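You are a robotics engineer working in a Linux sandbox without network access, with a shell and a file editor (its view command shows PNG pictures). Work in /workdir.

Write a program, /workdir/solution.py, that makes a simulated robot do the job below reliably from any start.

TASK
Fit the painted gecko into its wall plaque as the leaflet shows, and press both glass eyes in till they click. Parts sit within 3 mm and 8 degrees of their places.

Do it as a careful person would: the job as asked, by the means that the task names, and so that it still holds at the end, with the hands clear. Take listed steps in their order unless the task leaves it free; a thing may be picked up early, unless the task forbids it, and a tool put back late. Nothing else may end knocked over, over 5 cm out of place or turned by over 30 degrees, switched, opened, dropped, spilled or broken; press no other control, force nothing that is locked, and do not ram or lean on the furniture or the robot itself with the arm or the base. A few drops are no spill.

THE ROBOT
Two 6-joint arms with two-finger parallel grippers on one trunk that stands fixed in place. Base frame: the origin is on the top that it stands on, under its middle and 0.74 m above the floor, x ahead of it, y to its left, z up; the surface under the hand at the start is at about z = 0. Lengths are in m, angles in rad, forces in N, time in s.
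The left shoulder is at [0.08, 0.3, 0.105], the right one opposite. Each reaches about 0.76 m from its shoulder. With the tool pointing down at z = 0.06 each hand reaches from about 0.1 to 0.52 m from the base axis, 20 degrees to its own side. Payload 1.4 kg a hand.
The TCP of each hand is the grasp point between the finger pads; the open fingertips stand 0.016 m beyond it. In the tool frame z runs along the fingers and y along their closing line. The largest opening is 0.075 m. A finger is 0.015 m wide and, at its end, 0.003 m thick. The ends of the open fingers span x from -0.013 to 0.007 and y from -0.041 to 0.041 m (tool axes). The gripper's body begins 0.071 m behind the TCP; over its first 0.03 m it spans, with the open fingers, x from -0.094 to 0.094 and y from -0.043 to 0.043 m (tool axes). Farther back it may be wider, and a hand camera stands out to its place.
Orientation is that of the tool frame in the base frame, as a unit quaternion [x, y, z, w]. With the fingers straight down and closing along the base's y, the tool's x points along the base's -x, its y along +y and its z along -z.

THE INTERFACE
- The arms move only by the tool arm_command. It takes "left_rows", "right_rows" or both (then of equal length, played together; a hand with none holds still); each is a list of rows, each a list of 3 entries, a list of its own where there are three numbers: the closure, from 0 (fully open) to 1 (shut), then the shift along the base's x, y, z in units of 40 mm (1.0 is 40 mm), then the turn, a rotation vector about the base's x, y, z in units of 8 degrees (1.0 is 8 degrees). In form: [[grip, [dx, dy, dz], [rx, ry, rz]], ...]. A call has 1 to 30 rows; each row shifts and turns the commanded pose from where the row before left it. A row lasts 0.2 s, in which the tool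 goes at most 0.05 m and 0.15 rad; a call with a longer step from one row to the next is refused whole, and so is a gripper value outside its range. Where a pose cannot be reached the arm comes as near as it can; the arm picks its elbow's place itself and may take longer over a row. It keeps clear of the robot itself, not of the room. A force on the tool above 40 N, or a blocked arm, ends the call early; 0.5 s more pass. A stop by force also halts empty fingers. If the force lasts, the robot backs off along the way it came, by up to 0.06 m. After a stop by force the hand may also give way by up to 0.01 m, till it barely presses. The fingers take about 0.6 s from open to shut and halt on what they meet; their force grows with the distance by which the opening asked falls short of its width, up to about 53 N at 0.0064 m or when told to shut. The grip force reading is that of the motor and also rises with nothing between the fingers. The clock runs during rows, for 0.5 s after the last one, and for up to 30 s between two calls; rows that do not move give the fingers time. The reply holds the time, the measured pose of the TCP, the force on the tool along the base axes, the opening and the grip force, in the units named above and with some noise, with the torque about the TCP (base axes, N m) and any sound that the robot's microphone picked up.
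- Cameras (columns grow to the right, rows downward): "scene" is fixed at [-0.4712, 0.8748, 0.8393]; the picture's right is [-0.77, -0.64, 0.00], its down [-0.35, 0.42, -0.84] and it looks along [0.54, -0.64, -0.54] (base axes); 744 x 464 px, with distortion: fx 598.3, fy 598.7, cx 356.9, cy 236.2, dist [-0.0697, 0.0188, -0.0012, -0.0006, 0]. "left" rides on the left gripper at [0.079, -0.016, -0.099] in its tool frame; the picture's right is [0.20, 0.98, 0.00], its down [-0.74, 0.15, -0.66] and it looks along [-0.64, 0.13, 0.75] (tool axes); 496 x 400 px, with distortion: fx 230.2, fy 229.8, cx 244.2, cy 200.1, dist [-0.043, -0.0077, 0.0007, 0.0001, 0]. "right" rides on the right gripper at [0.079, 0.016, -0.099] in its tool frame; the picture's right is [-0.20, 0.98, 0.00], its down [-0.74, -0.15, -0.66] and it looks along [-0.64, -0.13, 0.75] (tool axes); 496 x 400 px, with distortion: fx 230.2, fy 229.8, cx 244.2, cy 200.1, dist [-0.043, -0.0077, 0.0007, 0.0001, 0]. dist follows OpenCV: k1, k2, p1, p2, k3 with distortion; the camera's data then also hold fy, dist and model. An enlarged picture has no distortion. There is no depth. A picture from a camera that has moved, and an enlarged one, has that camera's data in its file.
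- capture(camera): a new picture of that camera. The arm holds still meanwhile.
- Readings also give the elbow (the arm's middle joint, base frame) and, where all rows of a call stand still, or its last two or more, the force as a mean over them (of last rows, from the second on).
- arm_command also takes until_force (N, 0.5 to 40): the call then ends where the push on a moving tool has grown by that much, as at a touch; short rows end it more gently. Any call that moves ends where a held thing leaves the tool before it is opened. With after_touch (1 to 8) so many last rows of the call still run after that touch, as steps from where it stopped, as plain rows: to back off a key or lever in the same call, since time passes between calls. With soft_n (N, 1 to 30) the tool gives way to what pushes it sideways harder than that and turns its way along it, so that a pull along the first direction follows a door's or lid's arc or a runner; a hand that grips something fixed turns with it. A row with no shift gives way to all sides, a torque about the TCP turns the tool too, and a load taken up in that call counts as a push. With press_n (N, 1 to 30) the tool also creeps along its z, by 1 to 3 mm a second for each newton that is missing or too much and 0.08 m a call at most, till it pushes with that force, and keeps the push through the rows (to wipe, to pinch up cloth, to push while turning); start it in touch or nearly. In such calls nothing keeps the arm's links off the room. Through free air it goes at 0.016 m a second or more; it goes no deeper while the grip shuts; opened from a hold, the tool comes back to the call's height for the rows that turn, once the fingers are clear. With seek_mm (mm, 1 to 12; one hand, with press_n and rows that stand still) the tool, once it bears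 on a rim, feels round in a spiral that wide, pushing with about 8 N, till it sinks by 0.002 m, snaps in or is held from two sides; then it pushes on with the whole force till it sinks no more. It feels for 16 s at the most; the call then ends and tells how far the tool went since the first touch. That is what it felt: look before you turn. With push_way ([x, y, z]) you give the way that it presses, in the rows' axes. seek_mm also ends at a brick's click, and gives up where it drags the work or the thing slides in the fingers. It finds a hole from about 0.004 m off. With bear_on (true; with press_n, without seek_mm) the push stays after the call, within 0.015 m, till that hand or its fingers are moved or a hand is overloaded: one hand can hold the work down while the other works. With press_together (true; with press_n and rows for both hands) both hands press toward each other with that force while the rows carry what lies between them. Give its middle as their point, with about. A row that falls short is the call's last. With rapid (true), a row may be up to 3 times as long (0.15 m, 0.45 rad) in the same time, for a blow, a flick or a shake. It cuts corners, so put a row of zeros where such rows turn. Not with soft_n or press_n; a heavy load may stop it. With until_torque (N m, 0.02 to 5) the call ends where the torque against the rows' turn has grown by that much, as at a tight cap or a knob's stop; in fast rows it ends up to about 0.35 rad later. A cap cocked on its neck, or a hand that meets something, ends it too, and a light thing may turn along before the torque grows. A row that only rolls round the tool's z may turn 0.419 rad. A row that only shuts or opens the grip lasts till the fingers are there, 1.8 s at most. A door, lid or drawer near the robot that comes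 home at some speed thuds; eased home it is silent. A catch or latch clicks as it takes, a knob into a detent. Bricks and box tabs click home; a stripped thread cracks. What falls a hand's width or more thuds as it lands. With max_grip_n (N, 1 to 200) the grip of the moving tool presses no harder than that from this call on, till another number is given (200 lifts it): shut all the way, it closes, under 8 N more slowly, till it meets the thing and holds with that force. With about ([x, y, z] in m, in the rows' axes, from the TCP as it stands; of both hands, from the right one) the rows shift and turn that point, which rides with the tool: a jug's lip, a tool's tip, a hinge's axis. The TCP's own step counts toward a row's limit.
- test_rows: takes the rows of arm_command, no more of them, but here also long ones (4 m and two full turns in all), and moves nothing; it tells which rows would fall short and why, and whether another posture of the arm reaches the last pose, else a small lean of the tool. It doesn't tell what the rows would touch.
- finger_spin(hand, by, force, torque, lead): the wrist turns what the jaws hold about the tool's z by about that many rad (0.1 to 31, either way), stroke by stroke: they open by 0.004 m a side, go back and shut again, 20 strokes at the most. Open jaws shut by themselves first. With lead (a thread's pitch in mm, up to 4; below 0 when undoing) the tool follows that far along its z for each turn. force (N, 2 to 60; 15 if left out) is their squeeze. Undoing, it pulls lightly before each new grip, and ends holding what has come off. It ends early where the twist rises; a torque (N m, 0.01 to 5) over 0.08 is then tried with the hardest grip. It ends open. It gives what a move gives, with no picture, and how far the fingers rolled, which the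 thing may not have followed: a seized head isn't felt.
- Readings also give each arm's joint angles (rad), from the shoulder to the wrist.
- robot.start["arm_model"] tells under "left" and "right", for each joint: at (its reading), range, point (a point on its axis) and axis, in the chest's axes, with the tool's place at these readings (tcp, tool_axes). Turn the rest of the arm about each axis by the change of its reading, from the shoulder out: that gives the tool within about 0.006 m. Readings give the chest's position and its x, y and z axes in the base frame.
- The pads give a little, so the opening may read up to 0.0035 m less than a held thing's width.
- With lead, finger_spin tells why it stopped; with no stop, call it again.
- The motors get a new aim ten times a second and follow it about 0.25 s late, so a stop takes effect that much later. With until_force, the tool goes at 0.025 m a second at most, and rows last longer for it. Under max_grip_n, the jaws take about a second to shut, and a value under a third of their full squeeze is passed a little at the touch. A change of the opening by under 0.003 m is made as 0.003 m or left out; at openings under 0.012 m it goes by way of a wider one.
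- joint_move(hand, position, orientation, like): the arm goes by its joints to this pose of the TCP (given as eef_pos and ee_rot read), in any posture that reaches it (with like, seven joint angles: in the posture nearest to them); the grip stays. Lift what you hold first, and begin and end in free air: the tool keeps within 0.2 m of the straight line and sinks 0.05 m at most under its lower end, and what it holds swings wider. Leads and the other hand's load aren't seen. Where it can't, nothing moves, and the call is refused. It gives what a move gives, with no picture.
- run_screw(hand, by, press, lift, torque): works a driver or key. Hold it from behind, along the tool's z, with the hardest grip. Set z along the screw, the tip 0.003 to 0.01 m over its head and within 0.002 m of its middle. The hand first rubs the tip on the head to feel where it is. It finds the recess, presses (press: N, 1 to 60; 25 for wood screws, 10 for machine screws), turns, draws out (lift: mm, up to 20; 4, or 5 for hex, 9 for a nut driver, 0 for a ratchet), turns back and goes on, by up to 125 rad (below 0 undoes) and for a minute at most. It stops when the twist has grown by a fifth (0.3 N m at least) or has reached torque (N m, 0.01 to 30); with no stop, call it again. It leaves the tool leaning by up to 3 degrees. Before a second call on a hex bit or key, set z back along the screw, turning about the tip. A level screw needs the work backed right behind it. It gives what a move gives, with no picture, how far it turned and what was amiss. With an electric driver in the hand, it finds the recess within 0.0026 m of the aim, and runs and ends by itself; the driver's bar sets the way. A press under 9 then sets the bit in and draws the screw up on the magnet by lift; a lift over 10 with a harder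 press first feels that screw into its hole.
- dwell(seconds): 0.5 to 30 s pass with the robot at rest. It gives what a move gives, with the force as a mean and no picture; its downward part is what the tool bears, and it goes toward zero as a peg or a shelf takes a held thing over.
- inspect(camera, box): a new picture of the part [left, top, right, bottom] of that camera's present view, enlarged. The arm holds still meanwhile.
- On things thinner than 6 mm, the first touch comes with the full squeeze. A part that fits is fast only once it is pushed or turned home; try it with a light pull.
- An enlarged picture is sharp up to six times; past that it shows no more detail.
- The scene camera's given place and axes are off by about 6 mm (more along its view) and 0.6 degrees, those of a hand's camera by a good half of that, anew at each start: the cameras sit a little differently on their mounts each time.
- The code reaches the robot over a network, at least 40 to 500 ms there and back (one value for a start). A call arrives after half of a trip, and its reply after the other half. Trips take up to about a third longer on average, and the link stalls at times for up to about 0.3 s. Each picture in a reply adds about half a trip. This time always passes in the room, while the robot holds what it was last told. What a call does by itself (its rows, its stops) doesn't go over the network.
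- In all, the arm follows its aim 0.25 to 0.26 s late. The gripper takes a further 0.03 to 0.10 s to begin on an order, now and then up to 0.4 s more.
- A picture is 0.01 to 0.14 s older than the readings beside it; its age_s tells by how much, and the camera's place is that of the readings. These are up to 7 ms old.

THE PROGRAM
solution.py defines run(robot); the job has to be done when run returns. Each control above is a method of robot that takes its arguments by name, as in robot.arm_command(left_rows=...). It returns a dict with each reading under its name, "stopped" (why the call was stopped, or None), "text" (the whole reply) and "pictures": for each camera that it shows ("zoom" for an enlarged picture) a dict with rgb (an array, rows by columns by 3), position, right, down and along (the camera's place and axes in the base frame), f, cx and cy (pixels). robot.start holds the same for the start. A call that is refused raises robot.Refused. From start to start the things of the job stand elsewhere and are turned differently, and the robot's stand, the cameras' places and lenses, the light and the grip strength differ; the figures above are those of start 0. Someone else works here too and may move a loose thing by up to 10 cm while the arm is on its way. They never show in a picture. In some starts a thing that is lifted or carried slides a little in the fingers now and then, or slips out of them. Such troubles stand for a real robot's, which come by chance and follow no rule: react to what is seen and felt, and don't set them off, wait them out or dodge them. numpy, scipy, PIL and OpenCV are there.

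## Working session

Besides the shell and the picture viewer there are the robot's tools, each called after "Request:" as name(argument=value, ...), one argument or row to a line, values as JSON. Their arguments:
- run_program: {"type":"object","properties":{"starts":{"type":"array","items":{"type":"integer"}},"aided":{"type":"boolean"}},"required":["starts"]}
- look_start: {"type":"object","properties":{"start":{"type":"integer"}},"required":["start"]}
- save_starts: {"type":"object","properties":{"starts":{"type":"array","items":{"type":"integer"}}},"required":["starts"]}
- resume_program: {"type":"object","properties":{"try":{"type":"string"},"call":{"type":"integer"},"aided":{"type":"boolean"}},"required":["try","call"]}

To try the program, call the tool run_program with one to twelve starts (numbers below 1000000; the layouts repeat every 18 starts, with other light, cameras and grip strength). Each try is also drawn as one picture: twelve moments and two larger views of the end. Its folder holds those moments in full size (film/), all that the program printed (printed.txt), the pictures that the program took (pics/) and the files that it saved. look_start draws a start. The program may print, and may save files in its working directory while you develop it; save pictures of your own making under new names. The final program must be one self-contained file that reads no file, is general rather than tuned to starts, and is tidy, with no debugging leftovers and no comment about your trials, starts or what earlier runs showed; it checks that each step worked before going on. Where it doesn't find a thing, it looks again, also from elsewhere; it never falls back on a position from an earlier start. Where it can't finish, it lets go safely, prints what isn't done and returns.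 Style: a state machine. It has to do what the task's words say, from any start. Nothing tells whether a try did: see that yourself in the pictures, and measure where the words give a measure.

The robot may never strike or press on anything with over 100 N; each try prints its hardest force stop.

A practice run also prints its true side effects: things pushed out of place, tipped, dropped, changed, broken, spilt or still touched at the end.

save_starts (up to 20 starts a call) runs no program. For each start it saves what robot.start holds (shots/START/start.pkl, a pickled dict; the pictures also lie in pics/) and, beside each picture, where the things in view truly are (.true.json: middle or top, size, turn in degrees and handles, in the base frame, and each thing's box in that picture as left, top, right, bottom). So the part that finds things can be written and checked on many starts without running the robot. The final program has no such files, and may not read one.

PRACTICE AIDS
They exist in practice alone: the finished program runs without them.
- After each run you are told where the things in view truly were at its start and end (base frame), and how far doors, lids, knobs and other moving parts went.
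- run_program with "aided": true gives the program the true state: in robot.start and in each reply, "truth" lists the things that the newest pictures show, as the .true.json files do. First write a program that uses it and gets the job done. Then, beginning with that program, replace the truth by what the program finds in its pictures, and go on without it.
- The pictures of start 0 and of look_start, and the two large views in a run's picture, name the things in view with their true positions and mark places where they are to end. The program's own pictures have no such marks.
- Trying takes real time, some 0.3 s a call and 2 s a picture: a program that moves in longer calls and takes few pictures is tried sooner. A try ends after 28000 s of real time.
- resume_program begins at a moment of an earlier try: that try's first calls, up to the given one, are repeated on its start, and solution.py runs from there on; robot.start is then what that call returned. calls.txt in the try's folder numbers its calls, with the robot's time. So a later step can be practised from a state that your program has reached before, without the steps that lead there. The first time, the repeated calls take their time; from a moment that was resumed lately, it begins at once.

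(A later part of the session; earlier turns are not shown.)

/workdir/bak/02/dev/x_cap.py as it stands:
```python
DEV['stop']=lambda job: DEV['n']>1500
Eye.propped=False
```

```bash
cd /workdir; cat src/k_job.py
```

```text
# --------------------------------------------------------------------------------------
# The job
# --------------------------------------------------------------------------------------

ENTRY = 0.006  # how far a part goes into the recess, and a peg into its hole
PATIENCE = 14  # attempts at one thing
PROBES = millimetres("0,0 -1.8,0 1.8,0 0,1.8 0,-1.8 -3.5,0 3.5,0")  # along the view, and across


class State(Enum):
    PREPARE = auto()
    CALIBRATE = auto()
    SURVEY = auto()
    CHOOSE = auto()
    SEARCH = auto()
    APPROACH = auto()
    GRASP = auto()
    CARRY = auto()
    ALIGN = auto()
    INSERT = auto()
    PEG = auto()
    REGAIN = auto()
    SET_DOWN = auto()
    RELEASE = auto()
    CHECK = auto()
    PRESS = auto()
    VERIFY = auto()
    GIVE_UP = auto()
    DONE = auto()


class Job:
    """Each state is a method that does one step, checks it and gives the next state."""

    def __init__(self, robot):
        self.world = World(Link(robot))
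        self.state = State.PREPARE
        self.thing, self.hand, self.move = None, None, None
        self.clearing = False  # whether the thing is only being taken out of another's way
        self.place = None  # where the thing is to go, in the plaque's frame
        self.target = None  # that place as the last picture showed it
        self.attempts = Counter()

    def run(self):
        while self.state is not State.DONE:
            checkpoint(self)  # DEV
            self.state = getattr(self, self.state.name.lower())()

    def weary(self):
        """Count an attempt at the thing, and tell whether it is one too many."""
        self.attempts[self.thing] += 1
        return self.attempts[self.thing] > PATIENCE

    def planner(self):
        world, thing = self.world, self.thing
        if self.clearing:
            seats = np.zeros((0, 4, 4))
        elif thing in world.eyes:
            seats = world.head.pose @ pose(position=world.free_sockets())[:, None] @ yaws(36)
        else:
            seats = world.plaque.pose @ thing.place
        return Planner(world, thing, seats.reshape(-1, 4, 4))

    # Getting to know the table

    def prepare(self):
        """Measure the cameras' mounts, move the arms out of the view and find the plaque."""
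        world = self.world
        world.overviews.append(world.scene.look())
        for hand in world.hands:
            for _ in range(6):
                if hand.find_mount():
                    break
                hand.nudge((-0.03, 0, 0))
            else:
                return State.GIVE_UP
            hand.sweep([hand.joints_for(hand.parking)])
        world.overviews.append(world.scene.look())
        world.find_furniture()
        return State.CALIBRATE if world.search_plaque() else State.GIVE_UP

    def calibrate(self):
        """Look at the plaque from many sides to learn where the hands truly are."""
        world = self.world
        first = world.plaque.pose
        world.calibration = Calibration(world.hands, first)
        for hand in world.hands[::-1]:
            tools = spread_out(hand, Terrain(world).viewpoints(hand, first[:3, 3], 0.25, 0.035), 6)
            for tool in sorted(tools, key=lambda tool: hand.side * hand.joints_for(tool)[5]):
                if world.travel(hand, tool):
                    view = hand.look()
                    world.overviews.append(view)
                    fit = world.find_plaque(view)
                    show(view, world.plaque, fit)  # DEV
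                    if fit:
                        world.calibration.add(view, fit.M)
                        world.place_plaque(world.calibration.plaque)
        world.scene.pose = world.plaque.pose @ inv(first) @ world.scene.pose
        world.find_furniture()
        return State.SURVEY

    def survey(self):
        """Find the parts and the eyes, each hand on its own side."""
        world = self.world
        for hand in world.hands:
            for x, y in LOOKING_PLACES[:2]:
                for _ in world.visit(np.array([x, y * hand.side, 0]), 1, 0.27, [hand]):
                    world.overviews.append(world.scan(hand))
        world.find_furniture()
        for thing in world.things():
            if thing.pose is None:
                world.search(thing)
        report(world)  # DEV
        return State.CHOOSE

    def choose(self):
        """Take the next thing in the leaflet's order, or first one that lies in its way."""
        world = self.world
        parts = [part for part in world.parts if part.seat is None]
        eyes = sorted((eye for eye in world.eyes if not eye.home),
                      key=lambda eye: (eye.seat is None, eye.pose is None or eye.standing()))
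        if not parts + eyes:
            return State.VERIFY
        obstacles = [thing for thing in (parts + eyes)[1:] if parts and world.in_the_way(thing)]
        self.thing, self.clearing = (obstacles + parts + eyes)[0], bool(obstacles)
        if self.weary():
            return State.GIVE_UP
        if self.thing.pose is None:
            return State.SEARCH
        return State.APPROACH if self.thing.seat is None else State.PRESS

    def search(self):
        """Look for the thing; if it is an eye that was in the head, make sure of the head first."""
        world = self.world
        if self.thing in world.eyes and self.thing.seat is not None:
            if not world.check(world.head, self.hand):
                self.thing = world.head
            elif world.head.seat is None:
                return State.CHOOSE
        return State.CHOOSE if world.search(self.thing) else State.GIVE_UP

    # Taking a thing

    def approach(self):
        """Plan, go near and look; plan anew until the hand is where the plan wants it."""
        world, looks, self.hand = self.world, 0, None
        for _ in range(40):
            move = self.move = self.planner().plan()
            note("plan", self.thing.name, move and describe(move))  # DEV
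            if move is None or looks > 4:
                break
            hover = shifted(move.pick, HOVER * UP + 0.025 * move.pick[:3, 0] * (1, 1, 0))
            if move.hand.leeway(hover) < 0.03:
                hover = raised(move.pick, HOVER)
            if self.hand is move.hand and np.less(apart(move.hand.tool(), hover), (0.02, 0.1 + 0.05 * looks)).all():
                return State.GRASP
            move.hand.opening = WIDEST
            if world.travel(move.hand, hover, [move.pick]):
                self.hand, looks = move.hand, looks + 1
                if not world.measure(self.hand, self.thing):
                    break
        return State.SEARCH

    def grasp(self):
        """Look once more from close by, come down and shut the fingers."""
        world, thing, hand, move = self.world, self.thing, self.hand, self.move
        hand.opening = min(move.grip.width + 2 * move.gap, WIDEST)
        before = thing.pose
        arrived = hand.move(raised(move.pick, 0.02))
        if not world.measure(hand, thing):
            note("second look failed")  # DEV
        pick = thing.pose @ inv(before) @ move.pick
        note("correction", untwist(inv(move.pick) @ pick) * MM)  # DEV
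        if apart(pick, move.pick)[0] > 0.008 or apart(pick, move.pick)[1] > 0.2:
            hand.rise()
            return State.CHOOSE
        short = 0.01 if thing in world.eyes and not thing.standing() else 0
        if arrived:
            hand.settle(raised(pick, 0.02), 0.0012)
            arrived = hand.nudge((short - 0.02) * UP, step=0.006) and hand.settle(raised(pick, short), 0.0012, 3) < 0.005
        if arrived and short:  # a lying eye is so low that the fingertips feel for the ground under it
            hand.press(3, rows=8)
            note("ground", (hand.tool() - pick)[:3, 3] * 1e3, hand.read("force"), loud=True)  # DEV
            pick = raised(pick, hand.tool()[2, 3] - pick[2, 3] + 0.001)
        note("at pick", (hand.tool() - pick)[:3, 3] * 1e3, untwist(inv(pick) @ hand.tool()) * MM)  # DEV
        if arrived:
            miss = untwist(inv(hand.tool()) @ pick) * (1, 0, 1, 0, 1, 0)  # the pads take out the rest
            hand.hold = twist(miss) @ inv(move.grip.tool)
            hand.open_to(0)
            note("width", hand.width(), move.grip.width)  # DEV
            if -0.0055 < hand.width() - move.grip.width < 0.003:
                hand.held, hand.link.clicked = thing, False
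                hand.rise()
                world.measure_held(hand, 0.02)
                return State.CARRY
            hand.open_to(max(hand.width(), move.grip.width) + 2 * move.gap)
        world.setbacks.append((hand, pick, 2))
        hand.rise()
        return State.CHOOSE

    def carry(self):
        """Bring the thing over its place or, if this grip cannot fit it, over a free spot."""
        hand = self.hand
        for _ in range(8):
            if hand.empty():
                return State.REGAIN
            grip = Grip(inv(hand.hold), self.move.grip.width, 0, self.move.grip.fitting_cost)
            move = self.move = self.planner().onward(hand, grip)
            note("onward", describe(move))  # DEV
            if not np.isfinite(move.cost):
                break
            tool = move.goal @ grip.tool
            if self.world.travel(hand, raised(tool, 0.04), [tool]):
                self.place, self.target = inv(self.world.plaque.pose) @ move.goal, None
                return State.ALIGN if move.final else State.SET_DOWN
        self.move.goal, self.move.final = hand.tool() @ hand.hold, False
        return State.SET_DOWN

    # Fitting it

    def offset(self):
        """The held thing's pose in the frame of its place, from one picture. None if either has strayed."""
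        world, hand = self.world, self.hand
        if hand.empty():
            return None
        view = world.measure_held(hand, 0.03, self.move.goal)
        if self.target is None or unit(view.pose[:3, 3] - self.target[:3, 3])[2] > 0.25:  # not too flat a view
            plaque = world.measure_plaque(hand, view)
            if plaque is None:
                return None
            self.target = plaque @ self.place
        offset = inv(self.target) @ self.thing.pose
        note("offset", untwist(offset) * MM, "F", hand.read("force"), "lag", (hand.aim - hand.reading())[:3, 3] * 1e3)  # DEV
        slipped = apart(inv(hand.hold), self.move.grip.tool)[1] > 8 * DEG
        return None if slipped or apart(self.target, self.move.goal)[0] > 0.012 else offset

    def correction(self, point):
        """The tool's shift and turn that set the held thing straight at a point over its place."""
        tool, goal = self.hand.tool(), self.target @ pose(position=point) @ inv(self.hand.hold)
        return goal[:3, 3] - tool[:3, 3], rotvec(goal @ inv(tool))

    def aside(self):
        """The way, in the plaque's frame, that leads off a part's fitted neighbours."""
        part, way = self.thing, np.zeros(3)
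        for other in self.world.plaque.seated() if part in self.world.parts else ():
            gaps, _ = KDTree(apply(other.seat, at_height(other.rim, 0))[:, :2]).query(part.rim + part.place[:2, 3])
            way[:2] -= part.outward[gaps < 0.003].sum(0)
        return unit(way)

    def align(self):
        """Come down a little beside the neighbours, to just above the rim."""
        for height in (0.019, 0.0095):
            if self.offset() is None or not self.hand.tap(*self.correction(0.003 * self.aside() + height * UP)):
                return State.REGAIN
        return State.PEG if self.thing in self.world.eyes else State.INSERT

    def insert(self):
        """Tap and correct till a part has gone in all round, then lower it."""
        hand = self.hand
        for tap in range(14):
            offset = self.offset()
            if offset is None or offset[2, 3] > 0.013:
                return State.REGAIN
            height = offset[2, 3]
            if apply(offset, self.thing.sole)[:, 2].max() < ENTRY - 0.0013:
                hand.nudge(-(height + 0.001) * UP, step=0.003)
                break
            shift, turn = self.correction(height * UP)
            sink = height - 0.002 if tap == 0 else 0.001 * (abs(height - ENTRY) > 0.0007)
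            gain = 1.0 if tap < 2 else 0.6
            if not hand.tap(gain * shift - sink * UP, gain * turn, 0.0015 * self.target[:3, :3] @ self.aside()):
                return State.REGAIN
        note("TAPS", self.thing.name, hand.name, tap, loud=True)  # DEV
        return State.RELEASE

    def hover(self, point):
        """Tap in free air till the held thing rests at a point over its place."""
        for _ in range(4):
            offset = self.offset()
            if offset is None or norm((offset[:3, 3] - point) * (1, 1, 0.4)) < 0.0006:
                return offset is not None
            shift, turn = self.correction(point)
            if not self.hand.tap(0.8 * shift, 0.6 * turn):
                return False
        return True

    def position(self):
        """The held thing's shift from its place, by the readings."""
        return (self.hand.tool() @ self.hand.hold - self.target)[:3, 3]

    def peg(self):
        """Feel for the head's top beside a socket, then try spots till the eye's peg sinks in deeper."""
        hand = self.hand
        home = hand.aim[:3, 3] - self.position()
        beside = self.planner().touchdown(hand, self.target)
        for height in (ENTRY + 0.004, ENTRY - 0.004):
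            hand.nudge(home + beside + height * UP - hand.aim[:3, 3], step=0.002)
        rim = self.position()[2]
        note("RIM", self.position() * 1e3, hand.read("force"), loud=True)  # DEV
        sight = (self.target - hand.tool() @ hand.mount)[:3, 3]
        for spot in at_height(PROBES, rim + 0.003) @ rot_z(np.arctan2(sight[1], sight[0])).T:
            hand.tap(home + spot - hand.aim[:3, 3], np.zeros(3))
            if not self.hover(spot @ self.target[:3, :3]):
                return State.REGAIN
            home = hand.aim[:3, 3] - self.position()
            at = self.position()  # DEV
            hand.nudge((rim - 0.0045 - self.position()[2]) * UP, step=0.002)
            for radius in (0.0015, 0.003):
                note("  landed", self.position() * 1e3, hand.read("force"))  # DEV
                if self.position()[2] > rim - 0.0025:
                    hand.wiggle(radius)
            note("PEG", hand.name, spot[:2] * 1e3, "at", at * 1e3, "to", self.position() * 1e3, loud=True)  # DEV
            if self.position()[2] < rim - 0.0017:
                return State.RELEASE
        self.move.grip.fitting_cost += 3
        return State.REGAIN

    def regain(self):
        """Back off after the thing has slipped or fallen, or the plaque has moved."""
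        world, hand = self.world, self.hand
        note("REGAIN", self.thing.name, hand.width(), loud=True)  # DEV
        hand.rise(0.03)
        if hand.empty():
            self.thing.pose, hand.held = hand.tool() @ hand.hold, None
            hand.open_to(WIDEST)
            return State.SEARCH
        if self.weary():
            return State.GIVE_UP
        self.move.grip.fitting_cost += 1
        if world.measure_plaque(hand, world.measure_held(hand, 0.05)) is None and not world.search_plaque():
            return State.GIVE_UP
        return State.CARRY

    def lower(self, hand):
        """Bring what a hand holds straight down onto what is under it."""
        terrain = Terrain(self.world, without=hand.held)
        points = np.r_[hand.load(), finger_points(hand.width()), HOUSING]
        landing = raised(hand.tool(), -terrain.headroom(terrain.exact, hand.tool(), points) - 0.0015)
        if hand.nudge(landing[:3, 3] - hand.tool()[:3, 3], step=0.006):
            hand.settle(landing, 0.002, 2)

    def set_down(self):
        if self.hand.empty():
            return State.REGAIN
        self.world.measure_held(self.hand, 0.02)
        self.hand.nudge(np.zeros(3), rotvec(self.move.goal @ inv(self.thing.pose)))
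        self.lower(self.hand)
        return State.RELEASE

    def let_go(self, hand):
        hand.held.pose, hand.held = hand.tool() @ hand.hold, None
        hand.open_to(hand.width() + 0.009)
        hand.nudge(-0.012 * hand.tool()[:3, 2], step=0.006)
        hand.rise(0.035)
        hand.open_to(WIDEST)

    def release(self):
        world, thing = self.world, self.thing
        self.let_go(self.hand)
        if thing in world.eyes:
            thing.sightings, thing.propped = [], False
            if self.move.final:
                thing.sit_in((inv(world.head.seat) @ self.place)[:3, 3])
                thing.home = self.hand.link.clicked
        return State.CHECK

    def check(self):
        """See where the thing has come to rest."""
        world = self.world
        found = world.check(self.thing, self.hand) if self.move.final else world.measure(self.hand, self.thing)
        if self.thing.seat is not None:
            world.setbacks = []
        return State.CHOOSE if found or self.hand.link.clicked else State.SEARCH

    def press(self):
        """Push a seated eye home with the shut fingertips."""
        world, eye = self.world, self.thing
        hand, tool = self.planner().pressing()
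        hand.opening = 0
        if not world.travel(hand, raised(tool, 0.02), [tool]):
            return State.CHOOSE
        tool = inv(world.plaque.pose) @ tool
        for height in (0.008, 0.003):
            plaque = world.measure_plaque(hand, world.look(hand, apply(eye.pose, eye.corners), 0.045))
            if plaque is None or apart(plaque @ tool, hand.tool())[0] > 0.03:
                hand.rise()
                return State.CHOOSE if world.search_plaque() else State.GIVE_UP
            note("press offset", (hand.tool() - plaque @ tool)[:3, 3] * 1e3)  # DEV
            hand.nudge((raised(plaque @ tool, height) - hand.tool())[:3, 3], step=0.004)
        hand.nudge(-0.004 * UP, step=0.002)
        hand.link.clicked = False
        hand.push_home(0.1 * unit((world.head.pose - eye.pose)[:3, 3] * (1, 1, 0)) - UP)
        hand.rise()
        hand.open_to(WIDEST)
        if not hand.link.clicked and not world.check(eye, hand):
            return State.SEARCH
        eye.home = hand.link.clicked or eye.seat[2, 3] < HALF + 0.0007
        return State.CHOOSE

    # Ending

    def verify(self):
        """Measure every part once more, then take the hands away."""
        world = self.world
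        hand = next(world.visit(world.plaque.pose[:3, 3], 1, 0.22), self.hand)
        for part in world.parts:
            hand = world.check(part, hand)
            if hand is None:
                self.thing = part
                return State.SEARCH
        if any(part.seat is None for part in world.parts):
            return State.CHOOSE
        for hand in world.hands:
            world.park(hand)
        print("The gecko is in its plaque and both eyes are pressed home.")
        return State.DONE

    def give_up(self):
        world = self.world
        for hand in world.hands:
            if hand.held:
                self.lower(hand)
                self.let_go(hand)
            world.park(hand)
        undone = [part.name for part in world.parts if part.seat is None]
        undone += [eye.name for eye in world.eyes if not eye.home]
        print("Stopped. Not fitted:", ", ".join(undone))
        return State.DONE


def run(robot):
    return dev_run(robot)  # DEV
    Job(robot).run()
```

```bash
cd /workdir; cat src/i_plan.py; cat dev/x_v.py dev/x_cap.py
```

```text
# --------------------------------------------------------------------------------------
# Which hand takes a thing how, and where it can put it
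# --------------------------------------------------------------------------------------

PAD = np.linspace(*np.linspace(FINGER[:2, 0], FINGER[:2, 3], 30, axis=1), 50).reshape(-1, 3)
GAPS = (0.001, 0.003, 0.005, 0.007, 0.009)  # between a pad and what it is about to take
DETOUR = 2.0  # the cost of setting a thing down on its way


@dataclass
class Grip:
    """The tool's pose in a thing's frame, and how awkward it is to carry and to fit it so."""
    tool: np.ndarray
    width: float
    cost: float
    fitting_cost: float = 0.0


@dataclass
class Move:
    """A hand takes a thing at the tool's pose pick and brings the thing to the pose goal."""
    cost: float
    hand: Hand
    grip: Grip
    goal: np.ndarray
    final: bool
    pick: np.ndarray = None
    gap: float = 0.0


def pinch(lean, depth):
    """The tool's pose with the pads round the origin, reaching so far under it."""
    axes = DOWN @ rot_y(lean)
    pad = PAD @ axes.T
    low = pad[:, 2].min()
    return pose(axes, (-pad[pad[:, 2] < low + depth, 0].mean(), 0, -depth - low))


def part_grips(part):
    grips = []
    for rank, (x, y, angle, width) in enumerate(millimetres(GRIPS[part.name])):
        for flip, lean, depth in itertools.product((-90, 90), (-36, -24, -12, 0, 12, 24), (0.0085, 0.006)):
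            tool = flat_pose(x, y, HALF, (1000 * angle + flip) * DEG) @ pinch(lean * DEG, depth)
            cost = 0.3 * ((lean + 4) / 20) ** 2 + 0.3 * rank + 0.6 * (depth < 0.008)
            grips.append(Grip(tool, width, cost, 0.5 * rank))
    return grips


def face_grips(part):
    """For a part that stands on its side: across its faces, at its highest point."""
    rim = apply(part.pose, at_height(part.rim, 0))
    top, facing = rim[rim[:, 2] > rim[:, 2].max() - 0.002], np.arctan2(*part.pose[1::-1, 2])
    top = top[norm(top - part.pose[:3, 3]).argmin()]
    return [Grip(inv(part.pose) @ flat_pose(*top, facing + flip * DEG) @ pinch(lean * DEG, 0.01), 2 * HALF,
                 0.3 * (lean / 20) ** 2, np.inf) for flip in (-90, 90) for lean in (-24, -12, 0, 12)]


def nearly_lying(part):
    """The pose on the table from which a part that stands on its side falls face up."""
    normal = part.pose[:3, 2]
    T = pose(swing(normal, unit(unit(normal * (1, 1, 0)) + 1.4 * UP)) @ part.pose[:3, :3])
    return raised(T, -apply(T, part.corners)[:, 2].min())


def eye_grips(eye):
    """From above when it stands; when it lies, from above or so aslant that it can be stood up."""
    width = 2 * EYE_RADIUS
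    grips = [Grip(raised(pinch(lean * DEG, 0.007), 0.008), width, 0.3 * (lean / 20) ** 2) for lean in (-24, -12, 0, 12)]
    for flip in (0, np.pi):
        def lying(lean):
            return inv(Eye.resting) @ flat_pose(-0.004, 0, 0.009, flip) @ pinch(lean * DEG, 0.008)

        grips += [Grip(lying(lean), width, 0.3 * (lean / 24) ** 2, np.inf) for lean in range(-48, 25, 12)]
        for lean in (34, 37, 40, 43) if flip else (-43, -46, -49):
            tool = lying(lean)
            tool = raised(tool, -0.0025 - apply(tool, PAD)[:, 2].min())
            grips.append(Grip(tool, width, 0.0 if flip else 1.0, np.inf if eye.propped else 0))
    return grips


class Planner:
    """Weighs the ways to bring one thing to one of its seats, or else nearer to that."""

    def __init__(self, world, thing, seats):
        self.world, self.thing, self.seats = world, thing, seats
        self.terrain = Terrain(world, without=thing)
        if isinstance(thing, Eye):
            self.grips, self.resting = eye_grips(thing), thing.resting
        elif tilt_of(thing.pose) > 60 * DEG:
            self.grips, self.resting = face_grips(thing), nearly_lying(thing)
        else:
            self.grips, self.resting = part_grips(thing), thing.resting

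    def stance(self, hand, tools):
        """The cost of the tool's poses for the arm and for the gripper's body."""
        leeway = np.minimum(hand.leeway(tools), hand.leeway(raised(tools, HOVER)))
        costs = np.where(leeway > 0.03, 0.03 / np.maximum(leeway - 0.02, 0.01), np.inf)
        within = np.isfinite(costs)
        room = self.terrain.headroom(self.terrain.loose, tools[within], HOUSING)
        costs[within] += np.where(room > 0.003, 0.003 / np.maximum(room, 0.003), np.inf)
        cramped = apply(tools[within], HOUSING)
        cramped = cramped[..., 2] < self.terrain.wide[self.terrain.cells(cramped)] + 0.003
        costs[within] += 3 * cramped.any(-1) + 0.5 * cramped.sum(-1)
        for failed_hand, tool, cost in self.world.setbacks:
            if failed_hand is hand:
                costs += cost * (norm(tools[:, :3, 3] - tool[:3, 3]) < 0.02) * (norm(rotvec(inv(tool) @ tools)) < 0.15)
        return costs

    def gap(self, tools, width):
        """How far the fingers can open beside a thing at each of the tool's poses."""
        free = [self.terrain.headroom(self.terrain.exact, tools, finger_points(width + 2 * gap)) > -0.002
                for gap in GAPS]
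        return np.r_[0, GAPS][np.cumprod(free, 0).sum(0)]

    def fitting(self, hand, grip):
        """The cost of the best seat with a grip, and that seat."""
        if not len(self.seats):
            return np.inf, None
        tools = self.seats @ grip.tool
        costs = self.stance(hand, tools) + grip.fitting_cost
        costs += np.interp(norm(tools[:, :3, 3] - hand.base), (0.4, 0.47, 0.54), (0, 0.8, 4))  # a long arm is unsteady
        if np.isfinite(costs).any():
            costs += np.interp(self.gap(raised(tools, 0.003), grip.width), (0, 0.001, 0.005), (6, 1.5, 0))
        return costs.min(), self.seats[costs.argmin()]

    @cached_property
    def stops(self):
        """Poses for the thing on free, level ground, and the cost of the way on from each."""
        spots = at_height(grid(np.arange(0.16, 0.5, 0.02), np.arange(-0.5, 0.51, 0.02)), 0)
        disc = at_height(filled((self.thing.radius + 0.015) * circle(16), 0.005), 0)
        cells = self.terrain.cells(spots[:, None] + disc)
        spots[:, 2] = self.terrain.ground[cells].min(1)
        free = (self.terrain.exact[cells].max(1) < spots[:, 2] + 0.001) & (spots[:, 2] < BOARD + 0.001)
        for hand in self.world.hands:
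            free &= norm(spots - hand.base) > 0.19
        stops = (pose(position=spots[free])[:, None] @ yaws(18) @ self.resting).reshape(-1, 4, 4)
        onward = np.full(len(stops), 8.0) + 10 * norm(stops[:, :2, 3] - self.world.plaque.pose[:2, 3])
        for hand in self.world.hands:
            costs = [self.fitting(hand, grip)[0] + grip.cost for grip in self.grips]
            for k in np.argsort(costs)[:6]:
                if np.isfinite(costs[k]):
                    onward = np.minimum(onward, costs[k] + self.stance(hand, stops @ self.grips[k].tool))
        return stops, onward

    def stopping(self, hand, grip):
        """The cost of the best stop with a grip, and that stop."""
        stops, onward = self.stops
        costs = DETOUR + onward + self.stance(hand, stops @ grip.tool)
        costs += norm(stops[:, :2, 3] - self.thing.pose[:2, 3])
        return costs.min(), stops[costs.argmin()]

    def onward(self, hand, grip, may_stop=True):
        cost, goal = self.fitting(hand, grip)
        move = Move(cost, hand, grip, goal, True)
        if may_stop and cost > DETOUR + 1:
            cost, goal = self.stopping(hand, grip)
            move = min(move, Move(cost, hand, grip, goal, False), key=lambda move: move.cost)
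        return move

    def picks(self):
        """The ways to take the thing where it is, the easiest first."""
        picks = []
        for hand, grip in itertools.product(self.world.hands, self.grips):
            tools = self.thing.alike() @ grip.tool
            costs = self.stance(hand, tools) + grip.cost
            if np.isfinite(costs).any():
                gaps = self.gap(tools, grip.width)
                costs += np.interp(gaps, (0, 0.001, 0.003, 0.005, 0.009), (9, 5, 2, 0.6, 0))
                costs += 0.3 * norm(rotvec(inv(hand.tool()) @ tools)).clip(0, 0.5)
                best = costs.argmin()
                picks.append((costs[best], hand, grip, tools[best], np.clip(gaps[best] - 0.002, 0.0025, 0.007)))
        return sorted(picks, key=lambda pick: pick[0])

    def touchdown(self, hand, seat):
        """The shift from an eye's seat to a spot on the head's top at which the fingers have most room."""
        head = self.world.head
        shifts = at_height(0.0065 * circle(16), 0)
        inside = depth_inside(head.outline, apply(inv(head.pose), seat[:3, 3] + shifts)[:, :2])
        room = self.terrain.headroom(self.terrain.exact, shifted(seat @ inv(hand.hold), shifts),
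                                     finger_points(hand.width() + 0.004))
        return shifts[(room + np.minimum(inside, 0.006)).argmax()]

    def pressing(self):
        """The hand and the tool's pose for pushing on a seated eye with the shut fingertips."""
        axes = DOWN @ rot_y(np.array([5, -7]) * DEG)
        tips = pose(axes, EYE_TOP * UP - axes @ FINGERTIP)
        tools = (self.thing.pose @ yaws(24)[:, None] @ tips).reshape(-1, 4, 4)
        costs = np.array([self.stance(hand, tools) + np.tile([0, 0.5], 24)
                          + 0.1 * np.nan_to_num(norm(hand.joints_for(tools) - hand.joints()))
                          for hand in self.world.hands])
        which, best = np.unravel_index(costs.argmin(), costs.shape)
        return self.world.hands[which], tools[best]

    def plan(self):
        """The best move, or None."""
        picks, moves = self.picks(), []
        for may_stop, options in ((False, picks), (True, picks[:12])):
            for cost, hand, grip, tool, gap in options:
                if all(move.cost > cost + may_stop * (DETOUR + 1) for move in moves):
                    move = self.onward(hand, grip, may_stop)
                    move.cost, move.pick, move.gap = move.cost + cost, tool, gap
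                    moves.append(move)
        return min((move for move in moves if np.isfinite(move.cost)), key=lambda move: move.cost, default=None)
DEV['stop']=lambda job: job.state is State.VERIFY or DEV['n']>560
DEV['stop']=lambda job: DEV['n']>1500
```

Request:
resume_program(
  try="017_start4",
  call=521,
  aided=true,
)

```text
start 4: the program ran to its end; ended at 798 s after 28 calls; force stops 0; side effects: none; picture: runs/018_start4/film.png
truly, at the start (base frame, m): gecko plaque middle [0.37, 0.0, 0.008], turned -90.0 degrees; gecko body middle [0.356, 0.396, 0.018], turned 98.0 degrees; gecko head middle [0.189, -0.352, 0.008], turned -135.0 degrees; thick tail piece middle [0.449, -0.202, 0.018], turned -3.0 degrees; curled tail piece middle [0.304, 0.263, 0.018], turned 101.0 degrees; right front leg middle [0.352, -0.369, 0.018], turned -164.0 degrees; left front leg middle [0.385, 0.254, 0.018], turned -105.0 degrees; right hind leg middle [0.274, 0.394, 0.018], turned -91.0 degrees; left hind leg middle [0.353, -0.256, 0.018], turned -60.0 degrees; glass eye middle [0.46, 0.275, 0.021], turned -90.0 degrees; glass eye middle [0.442, 0.17, 0.006], turned -31.0 degrees; right gecko board middle [0.36, -0.295, 0.005], turned -90.0 degrees; left gecko board middle [0.36, 0.295, 0.009], turned -90.0 degrees; gecko leaflet middle [0.614, 0.014, 0.133], turned -93.0 degrees
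truly, at the end (base frame, m): gecko plaque middle [0.37, 0.0, 0.008], turned -90.0 degrees; gecko body middle [0.368, 0.031, 0.018], turned -90.0 degrees; gecko head middle [0.377, 0.112, 0.018], turned -90.0 degrees; thick tail piece middle [0.374, -0.065, 0.018], turned -89.0 degrees; curled tail piece middle [0.334, -0.097, 0.018], turned -90.0 degrees; right front leg middle [0.416, 0.068, 0.018], turned -90.0 degrees; left front leg middle [0.329, 0.087, 0.018], turned -90.0 degrees; right hind leg middle [0.419, -0.01, 0.018], turned -90.0 degrees; left hind leg middle [0.329, -0.02, 0.018], turned -89.0 degrees; glass eye middle [0.389, 0.111, 0.029], turned -123.0 degrees; glass eye middle [0.368, 0.111, 0.029], turned 81.0 degrees; left gecko board middle [0.36, 0.296, 0.009], turned -90.0 degrees; gecko leaflet middle [0.614, 0.014, 0.133], turned -93.0 degrees; right gecko board middle [0.36, -0.295, 0.005], turned -90.0 degrees
529 t764 pushed 5 [-0.50 0.04 -5.00] F [1.43 -1.27 7.43] tip [0.0000 0.0000 0.0000] turn [-0.4884 0.3714 0.0232] False
530 t766 pushed 9 [-0.43 -0.55 -7.79] F [1.25 -0.42 10.04] tip [-1.00 -1.66 -0.78] turn [-0.5679 0.3614 -0.2030] False
531 t768 pushed 13 [-0.65 -0.69 -11.27] F [-1.42 1.40 11.80] tip [-1.30 -1.68 -1.35] turn [-0.6930 0.3915 -0.2535] False
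532 t771 pushed 17 [-2.41 0.09 -15.87] F [0.58 0.51 16.94] tip [-2.47 -0.66 -1.65] turn [-0.38 0.77 0.03] False
544 t788 pushed 5 [-0.50 0.04 -5.00] F [-0.55 -0.22 7.64] tip [0.0000 0.0000 0.0000] turn [-0.3424 0.0319 -0.1027] False
545 t790 pushed 9 [-1.42 -0.03 -7.68] F [-1.24 0.83 9.53] tip [-1.29 -0.20 -0.26] turn [-0.3861 0.3531 -0.2032] False
546 t792 HEARD [heard: snap]
546 t792 pushed 13 [-2.89 0.45 -11.41] F [2.05 -0.52 13.27] tip [-2.73 1.12 -1.90] turn [-0.1432 0.6857 -0.2006] True
549 t798 end: calls 549 pics 5 real 132 attempts [1 2 2 2 1 1 2 2 2 3]
```

```bash
cd /workdir; cat src/j_world.py
```

```text
# --------------------------------------------------------------------------------------
# What is known about the table, and how it is found out
# --------------------------------------------------------------------------------------

LEVELS = np.array([0, BOARD, 2 * HALF, BOARD + 2 * HALF])  # that something can lie on
LOOKING_PLACES = [(0.3, 0.3), (0.18, 0.15), (0.45, 0.2), (0.5, 0.42), (0.25, 0.48), (0.42, 0.03)]  # y outward


class World:
    def __init__(self, link):
        self.hands = [Hand(link, "left"), Hand(link, "right")]
        self.scene = Scene(link, self.hands)
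        self.parts = [Part(name) for name in SHAPES]
        self.head = self.parts[1]
        self.eyes = [Eye(self.head), Eye(self.head)]
        self.plaque = Plaque(self.parts)
        self.calibration = None
        self.leaflet, self.boards = None, []
        self.holders = []  # the places on a board where eyes can stand
        self.bearing = None  # the tool's pose and the plaque's at the last close look at the plaque
        self.suspects = []  # where there is paint, but no part was recognised
        self.setbacks = []  # hands and poses of the tool that did not work, and the cost of trying again
        self.overviews = []  # the wide pictures from before anything was moved

    def things(self):
        return self.parts + self.eyes

    # Getting about

    def go(self, hand, tool, beyond=()):
        """Bring a hand to a pose in free air, provided that it could go on to the poses beyond."""
        routes = Terrain(self, without=hand.held).routes(hand, hand.joints_for(tool))
        onward = [hand.joints_for(T) for T in beyond]
        route = next((route for route in itertools.islice(routes, 4) if hand.may_sweep(route + onward)), None)
        note("go", hand.name, tool[:3, 3], route and len(route))  # DEV
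        if route is None:
            self.setbacks += [(hand, T, 20) for T in beyond]
            return False
        if not hand.sweep(route):
            self.setbacks += [(hand, T, 3) for T in beyond]
            hand.rise(0.02)
            return False
        return True

    def park(self, hand):
        for _ in range(3):
            if apart(hand.tool(), hand.parking)[0] < 0.04 or self.go(hand, hand.parking):
                return True
            hand.rise(0.03)
        return False

    def travel(self, hand, tool, beyond=()):
        """Go to a pose with the other hand out of the way."""
        return all(self.park(other) for other in self.hands if other is not hand) and self.go(hand, tool, beyond)

    def visit(self, point, count, distance=0.2, hands=None):
        """Go to viewpoints round a point, one after the other, and yield the hand at each."""
        terrain = Terrain(self)
        for hand in hands or sorted(self.hands, key=lambda hand: norm(hand.tool()[:3, 3] - point)):
            tools = terrain.viewpoints(hand, point, distance)
            tools = tools if len(tools) else terrain.viewpoints(hand, point, distance + 0.08)
            for tool in spread_out(hand, tools, count + 4):
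                if count and self.travel(hand, tool):
                    count -= 1
                    yield hand

    # Looking

    def look(self, camera, points=None, margin=0.02, at=None):
        """A picture in which the known things are marked, but for the one looked at."""
        view = camera.look(points, margin)
        for thing in self.things():
            if thing is not at and thing.pose is not None and all(thing is not hand.held for hand in self.hands):
                thing.hide(view, view.hidden if thing in self.eyes else view.others, inv(view.pose) @ thing.pose)
        return view

    def without_leaflet(self, view):
        """Mask the leaflet, for the parts that are printed on it."""
        if self.leaflet is not None:
            view.hidden = view.hidden | leaflet_mask(view, self.leaflet, 0.03)
        return view

    def within_reach(self, point):
        return point[0] > 0.03 and min(norm(point - hand.base) for hand in self.hands) < 0.68

    def find_furniture(self):
        for view in self.overviews:
            view.camera.locate(view)
        leaflet = find_leaflet(self.overviews)
        self.leaflet = self.leaflet if leaflet is None else leaflet
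        self.boards = find_boards(self.overviews, self.leaflet) or self.boards

    def find_plaque(self, view):
        """The plaque's fit in a picture of the whole table, wherever it lies."""
        fit = None
        if self.plaque.pose is not None:
            fit = self.plaque.follow(view, inv(view.pose) @ self.plaque.pose, 0.02, (0.03,) * 3 + (0.06,) * 3)
        return fit or self.plaque.recognise(view)

    def place_plaque(self, T):
        """Take a new pose for the plaque, and carry along what is fitted."""
        self.plaque.pose = flat_pose(*T[:2, 3], HALF, yaw_of(T))
        for part in self.plaque.seated():
            part.pose = self.plaque.pose @ part.seat

    def sight_part(self, part, view, fit):
        T = view.pose @ fit.M
        if view.camera is self.scene:
            level = 0.013 if tilt_of(T) < 45 * DEG else 0.015
            T[:3, 3] = view.on_level(view.shows(T[:3, 3]), level)
        elif tilt_of(T) < 2 * DEG and not self.in_the_way(part):
            level = Terrain(self).ground[Terrain.cells(T[:3, 3])] + HALF
            if abs(T[2, 3] - level) < 0.005:
                self.calibration.add(view, fit.M, flat_pose(*T[:2, 3], level, yaw_of(T)))
                T = view.pose @ fit.M
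        part.pose = levelled(T) if tilt_of(T) < 3 * DEG else T
        self.suspects = [point for point in self.suspects if norm(point - T[:3, 3]) > part.radius + 0.02]
        show(view, part, fit)  # DEV

    def sight_eye(self, eye, view, fit):
        """A picture tells the way to an eye better than its distance: use other views and its height."""
        T, origin = view.pose @ fit.M, view.pose[:3, 3]
        middle = apply(T, EYE_MIDDLE)
        ray = unit(middle - origin)
        along = np.outer(ray, ray)
        scatter = (np.eye(3) - along) * view.camera.accuracy ** 2 + along * (0.03 * norm(middle - origin)) ** 2
        eye.sightings = [(point, other) for point, other in eye.sightings[-3:]
                         if (point - middle) @ np.linalg.solve(scatter + other, point - middle) < 20]
        eye.sightings.append((middle, scatter))
        weight = sum(ray @ np.linalg.solve(other, ray) for _, other in eye.sightings)
        distance = sum(ray @ np.linalg.solve(other, point - origin) for point, other in eye.sightings) / weight
        standing = tilt_of(T) < 45 * DEG
        levels = np.array([HOLDER_TOP, LEVELS[-1]]) if standing else LEVELS
        misses = levels + (EYE_MIDDLE[2] if standing else EYE_RADIUS) - (origin + distance * ray)[2]
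        variance = ray[2] ** 2 / weight + 0.0008 ** 2
        spots = origin + np.outer(distance + misses * ray[2] / weight / variance, ray)
        ground = Terrain(self, without=eye).exact[Terrain.cells(spots)]
        odds = misses ** 2 / variance + 5 * (abs(np.maximum(ground, HOLDER_TOP * standing) - levels) > 0.003)
        axes = np.eye(3) if standing else rot_z(np.arctan2(-T[1, 2], -T[0, 2])) @ Eye.resting[:3, :3]
        eye.propped |= view.camera is not self.scene and tilt_of(T) > PROPPED
        eye.pose = pose(axes, spots[odds.argmin()] - axes @ EYE_MIDDLE)
        if standing and odds.argmin() == 0:
            self.holders = [eye.pose[:3, 3]]
            for board in self.boards:  # the holders are a pair, one on each side of a board's middle
                spot = apply(inv(board), eye.pose[:3, 3])
                if (abs(spot[:2]) < BOARD_OUTLINE.max(0)).all():
                    self.holders.append(apply(board, spot * (-1, 1, 1)))
        for socket in self.free_sockets() if standing and self.head.seat is not None else ():
            if norm((apply(self.head.pose, socket) - eye.pose[:3, 3])[:2]) < 0.004:
                eye.sit_in(socket)
        show(view, eye, fit, "z %.4f miss %.1f" % (eye.pose[2, 3], misses[odds.argmin()] * 1e3))  # DEV

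    def measure(self, hand, thing):
        """Look closely where a thing is thought to be. False if it is not there."""
        view = self.look(hand, apply(thing.pose, thing.corners), 0.02, at=thing)
        fit = thing.follow(view, inv(view.pose) @ thing.pose)
        if fit:
            (self.sight_eye if isinstance(thing, Eye) else self.sight_part)(thing, view, fit)
        else:  # DEV
            show(view, thing, None)  # DEV
        return fit is not None

    def scan(self, camera):
        """Take a wide picture, and enlarge what in it may be a part or an eye not yet known there."""
        overview = self.look(camera)
        wide = self.without_leaflet(copy.copy(overview))
        for patch in green_patches(wide):
            middle = patch.mean(0)
            if not self.within_reach(middle):
                continue
            view = self.without_leaflet(camera.look(patch, 0.025))
            dots, explained = painted_dots(view), False
            for part in self.parts:
                fit = part.recognise(view, dots) if part.seat is None else None
                if fit:
                    self.sight_part(part, view, fit)
                    explained |= norm(part.pose[:3, 3] - middle) < part.radius
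            if not explained and all(norm(point - middle) > 0.03 for point in self.suspects):
                self.suspects.append(middle)
                show(view, None, None, "suspect %s" % middle)  # DEV
        for point in [point for point in amber_spots(wide) if self.within_reach(point)][:5]:
            eye = next((eye for eye in self.eyes if eye.pose is None and eye.seat is None), None)
            if eye is None or self.eye_near(point, 0.02):
                continue
            view = self.without_leaflet(camera.look(point[None], 0.03))
            fit = eye.recognise(view, point)
            if fit and not self.eye_near(view.on_level(view.pixels(apply(fit.M, EYE_MIDDLE)), 0.015), 0.02):
                self.sight_eye(eye, view, fit)
            else:  # DEV
                show(view, None, None, "no eye %s" % point)  # DEV
        if all(part.pose is not None for part in self.parts):
            self.suspects = []
        return overview

    def eye_near(self, point, distance):
        return any(eye.pose is not None and norm((eye.pose[:3, 3] - point)[:2]) < distance for eye in self.eyes)

    def outlooks(self, last):
        """Yield cameras at ever more places: round a thing's last place, then all over the table."""
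        if last is not None:
            yield from self.visit(last, 2, 0.24)
        for hand in self.hands:
            self.park(hand)
        yield self.scene
        for point in list(self.suspects):
            yield from self.visit(point, 4)
        for count in (1, 3):
            for (x, y), hand in itertools.product(LOOKING_PLACES, self.hands):
                yield from self.visit(np.array([x, y * hand.side, 0]), count, 0.26, [hand])

    def search(self, thing):
        """Scan till a thing that is not where it was thought to be is found."""
        last = None if thing.pose is None else thing.pose[:3, 3] * (1, 1, 0)
        thing.pose = thing.seat = None
        for camera in self.outlooks(last):
            self.scan(camera)
            if thing.pose is not None:
                return True
        return False

    def search_plaque(self):
        for camera in self.outlooks(None if self.plaque.pose is None else self.plaque.pose[:3, 3]):
            view = camera.look()
            fit = self.find_plaque(view)
            show(view, self.plaque, fit)  # DEV
            if fit:
                T = view.pose @ fit.M
                self.place_plaque(pose(T[:3, :3], view.on_level(view.shows(T[:3, 3]), HALF)))
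                return True
        return False

    def measure_plaque(self, hand, view):
        """The plaque's pose as a hand's enlarged picture shows it, or else as a wide one does."""
        fit = None
        if self.bearing and np.less(apart(self.bearing[0], hand.tool()), (0.06, 0.15)).all():
            fit = self.plaque.track(view, inv(view.pose) @ self.bearing[1])
        fit = fit or self.plaque.follow(view, inv(view.pose) @ self.plaque.pose)
        show(view, self.plaque, fit)  # DEV
        if fit is None:
            view = hand.look()
            fit = self.find_plaque(view)
            show(view, self.plaque, fit)  # DEV
        if fit is None:
            return None
        self.bearing = hand.tool(), view.pose @ fit.M
        self.place_plaque(view.pose @ fit.M)
        return view.pose @ fit.M

    def measure_held(self, hand, margin, *places):
        """Take a picture round what a hand holds and its places; measure how it lies in the fingers."""
        poses = np.array([hand.tool() @ hand.hold, *places])
        view = self.look(hand, apply(poses, hand.held.corners).reshape(-1, 3), margin)
        fit = hand.held.follow_held(view, inv(hand.mount) @ hand.hold)
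        show(view, hand.held, fit)  # DEV
        if fit:
            note("hold change", untwist(inv(hand.hold) @ hand.mount @ fit.M) * MM)  # DEV
            hand.hold = hand.mount @ fit.M
        hand.held.pose = hand.tool() @ hand.hold
        hand.held.hide(view, view.hidden, inv(hand.mount) @ hand.hold)
        return view

    def check_part(self, hand, part):
        """Measure whether a part lies in its place. False if the picture does not tell."""
        view = self.look(hand, apply(part.pose, part.corners), 0.035, at=part)
        fit = part.follow(view, inv(view.pose) @ part.pose)
        if fit is None:
            show(view, part, fit)  # DEV
            return False
        part.seat = None
        self.sight_part(part, view, fit)
        if apart(part.pose, self.plaque.pose @ part.place)[0] > 0.03:
            return True
        part.hide(view, view.others, fit.M)
        plaque = self.measure_plaque(hand, view)
        if plaque is None:
            return False
        seat = inv(plaque) @ view.pose @ fit.M
        offset = inv(part.place) @ seat
        note("SEAT", part.name, untwist(offset) * MM)  # DEV
        if norm(offset[:2, 3]) < 0.002 and apply(offset, part.sole)[:, 2].max() < 0.0025:
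            part.seat = flat_pose(*seat[:2, 3], BOARD, yaw_of(seat))
            self.place_plaque(plaque)
        return True

    def check_eye(self, hand, eye):
        """Measure how deep an eye is in its socket. False if the picture does not show it there."""
        view = self.look(hand, apply(eye.pose, eye.corners), 0.03, at=eye)
        bare = view.hidden.copy()
        eye.hide(view, view.hidden, inv(view.pose) @ eye.pose)
        head = self.head.follow(view, inv(view.pose) @ self.head.pose)
        show(view, self.head, head)  # DEV
        if head is None:
            return False
        view.hidden = bare
        socket = head.M @ pose(position=(*eye.seat[:2, 3], HALF))
        fit = eye.follow_seated(view, socket)
        show(view, eye, fit)  # DEV
        if fit is None:
            return False
        offset = inv(socket) @ fit.M
        note("EYE", untwist(offset) * MM, fit.counts, fit.shares)  # DEV
        eye.seat[2, 3] = HALF + offset[2, 3]
        return True

    def check(self, thing, hand):
        """Measure how a thing sits, from where a hand is or else from other sides."""
        check = self.check_eye if thing in self.eyes else self.check_part
        return next((hand for hand in itertools.chain([hand], self.visit(thing.pose[:3, 3], 3, 0.18))
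                     if check(hand, thing)), None)

    def in_the_way(self, thing):
        """Whether a loose thing lies on the plaque's recess."""
        return thing.pose is not None and thing.seat is None and (
            depth_inside(RECESS, apply(inv(self.plaque.pose) @ thing.pose, thing.corners)[:, :2]).max() > -0.006)

    def free_sockets(self):
        taken = [eye.seat[:2, 3] for eye in self.eyes if eye.seat is not None]
        return SOCKETS[[all(norm(socket[:2] - spot) > 0.005 for spot in taken) for socket in SOCKETS]]
```

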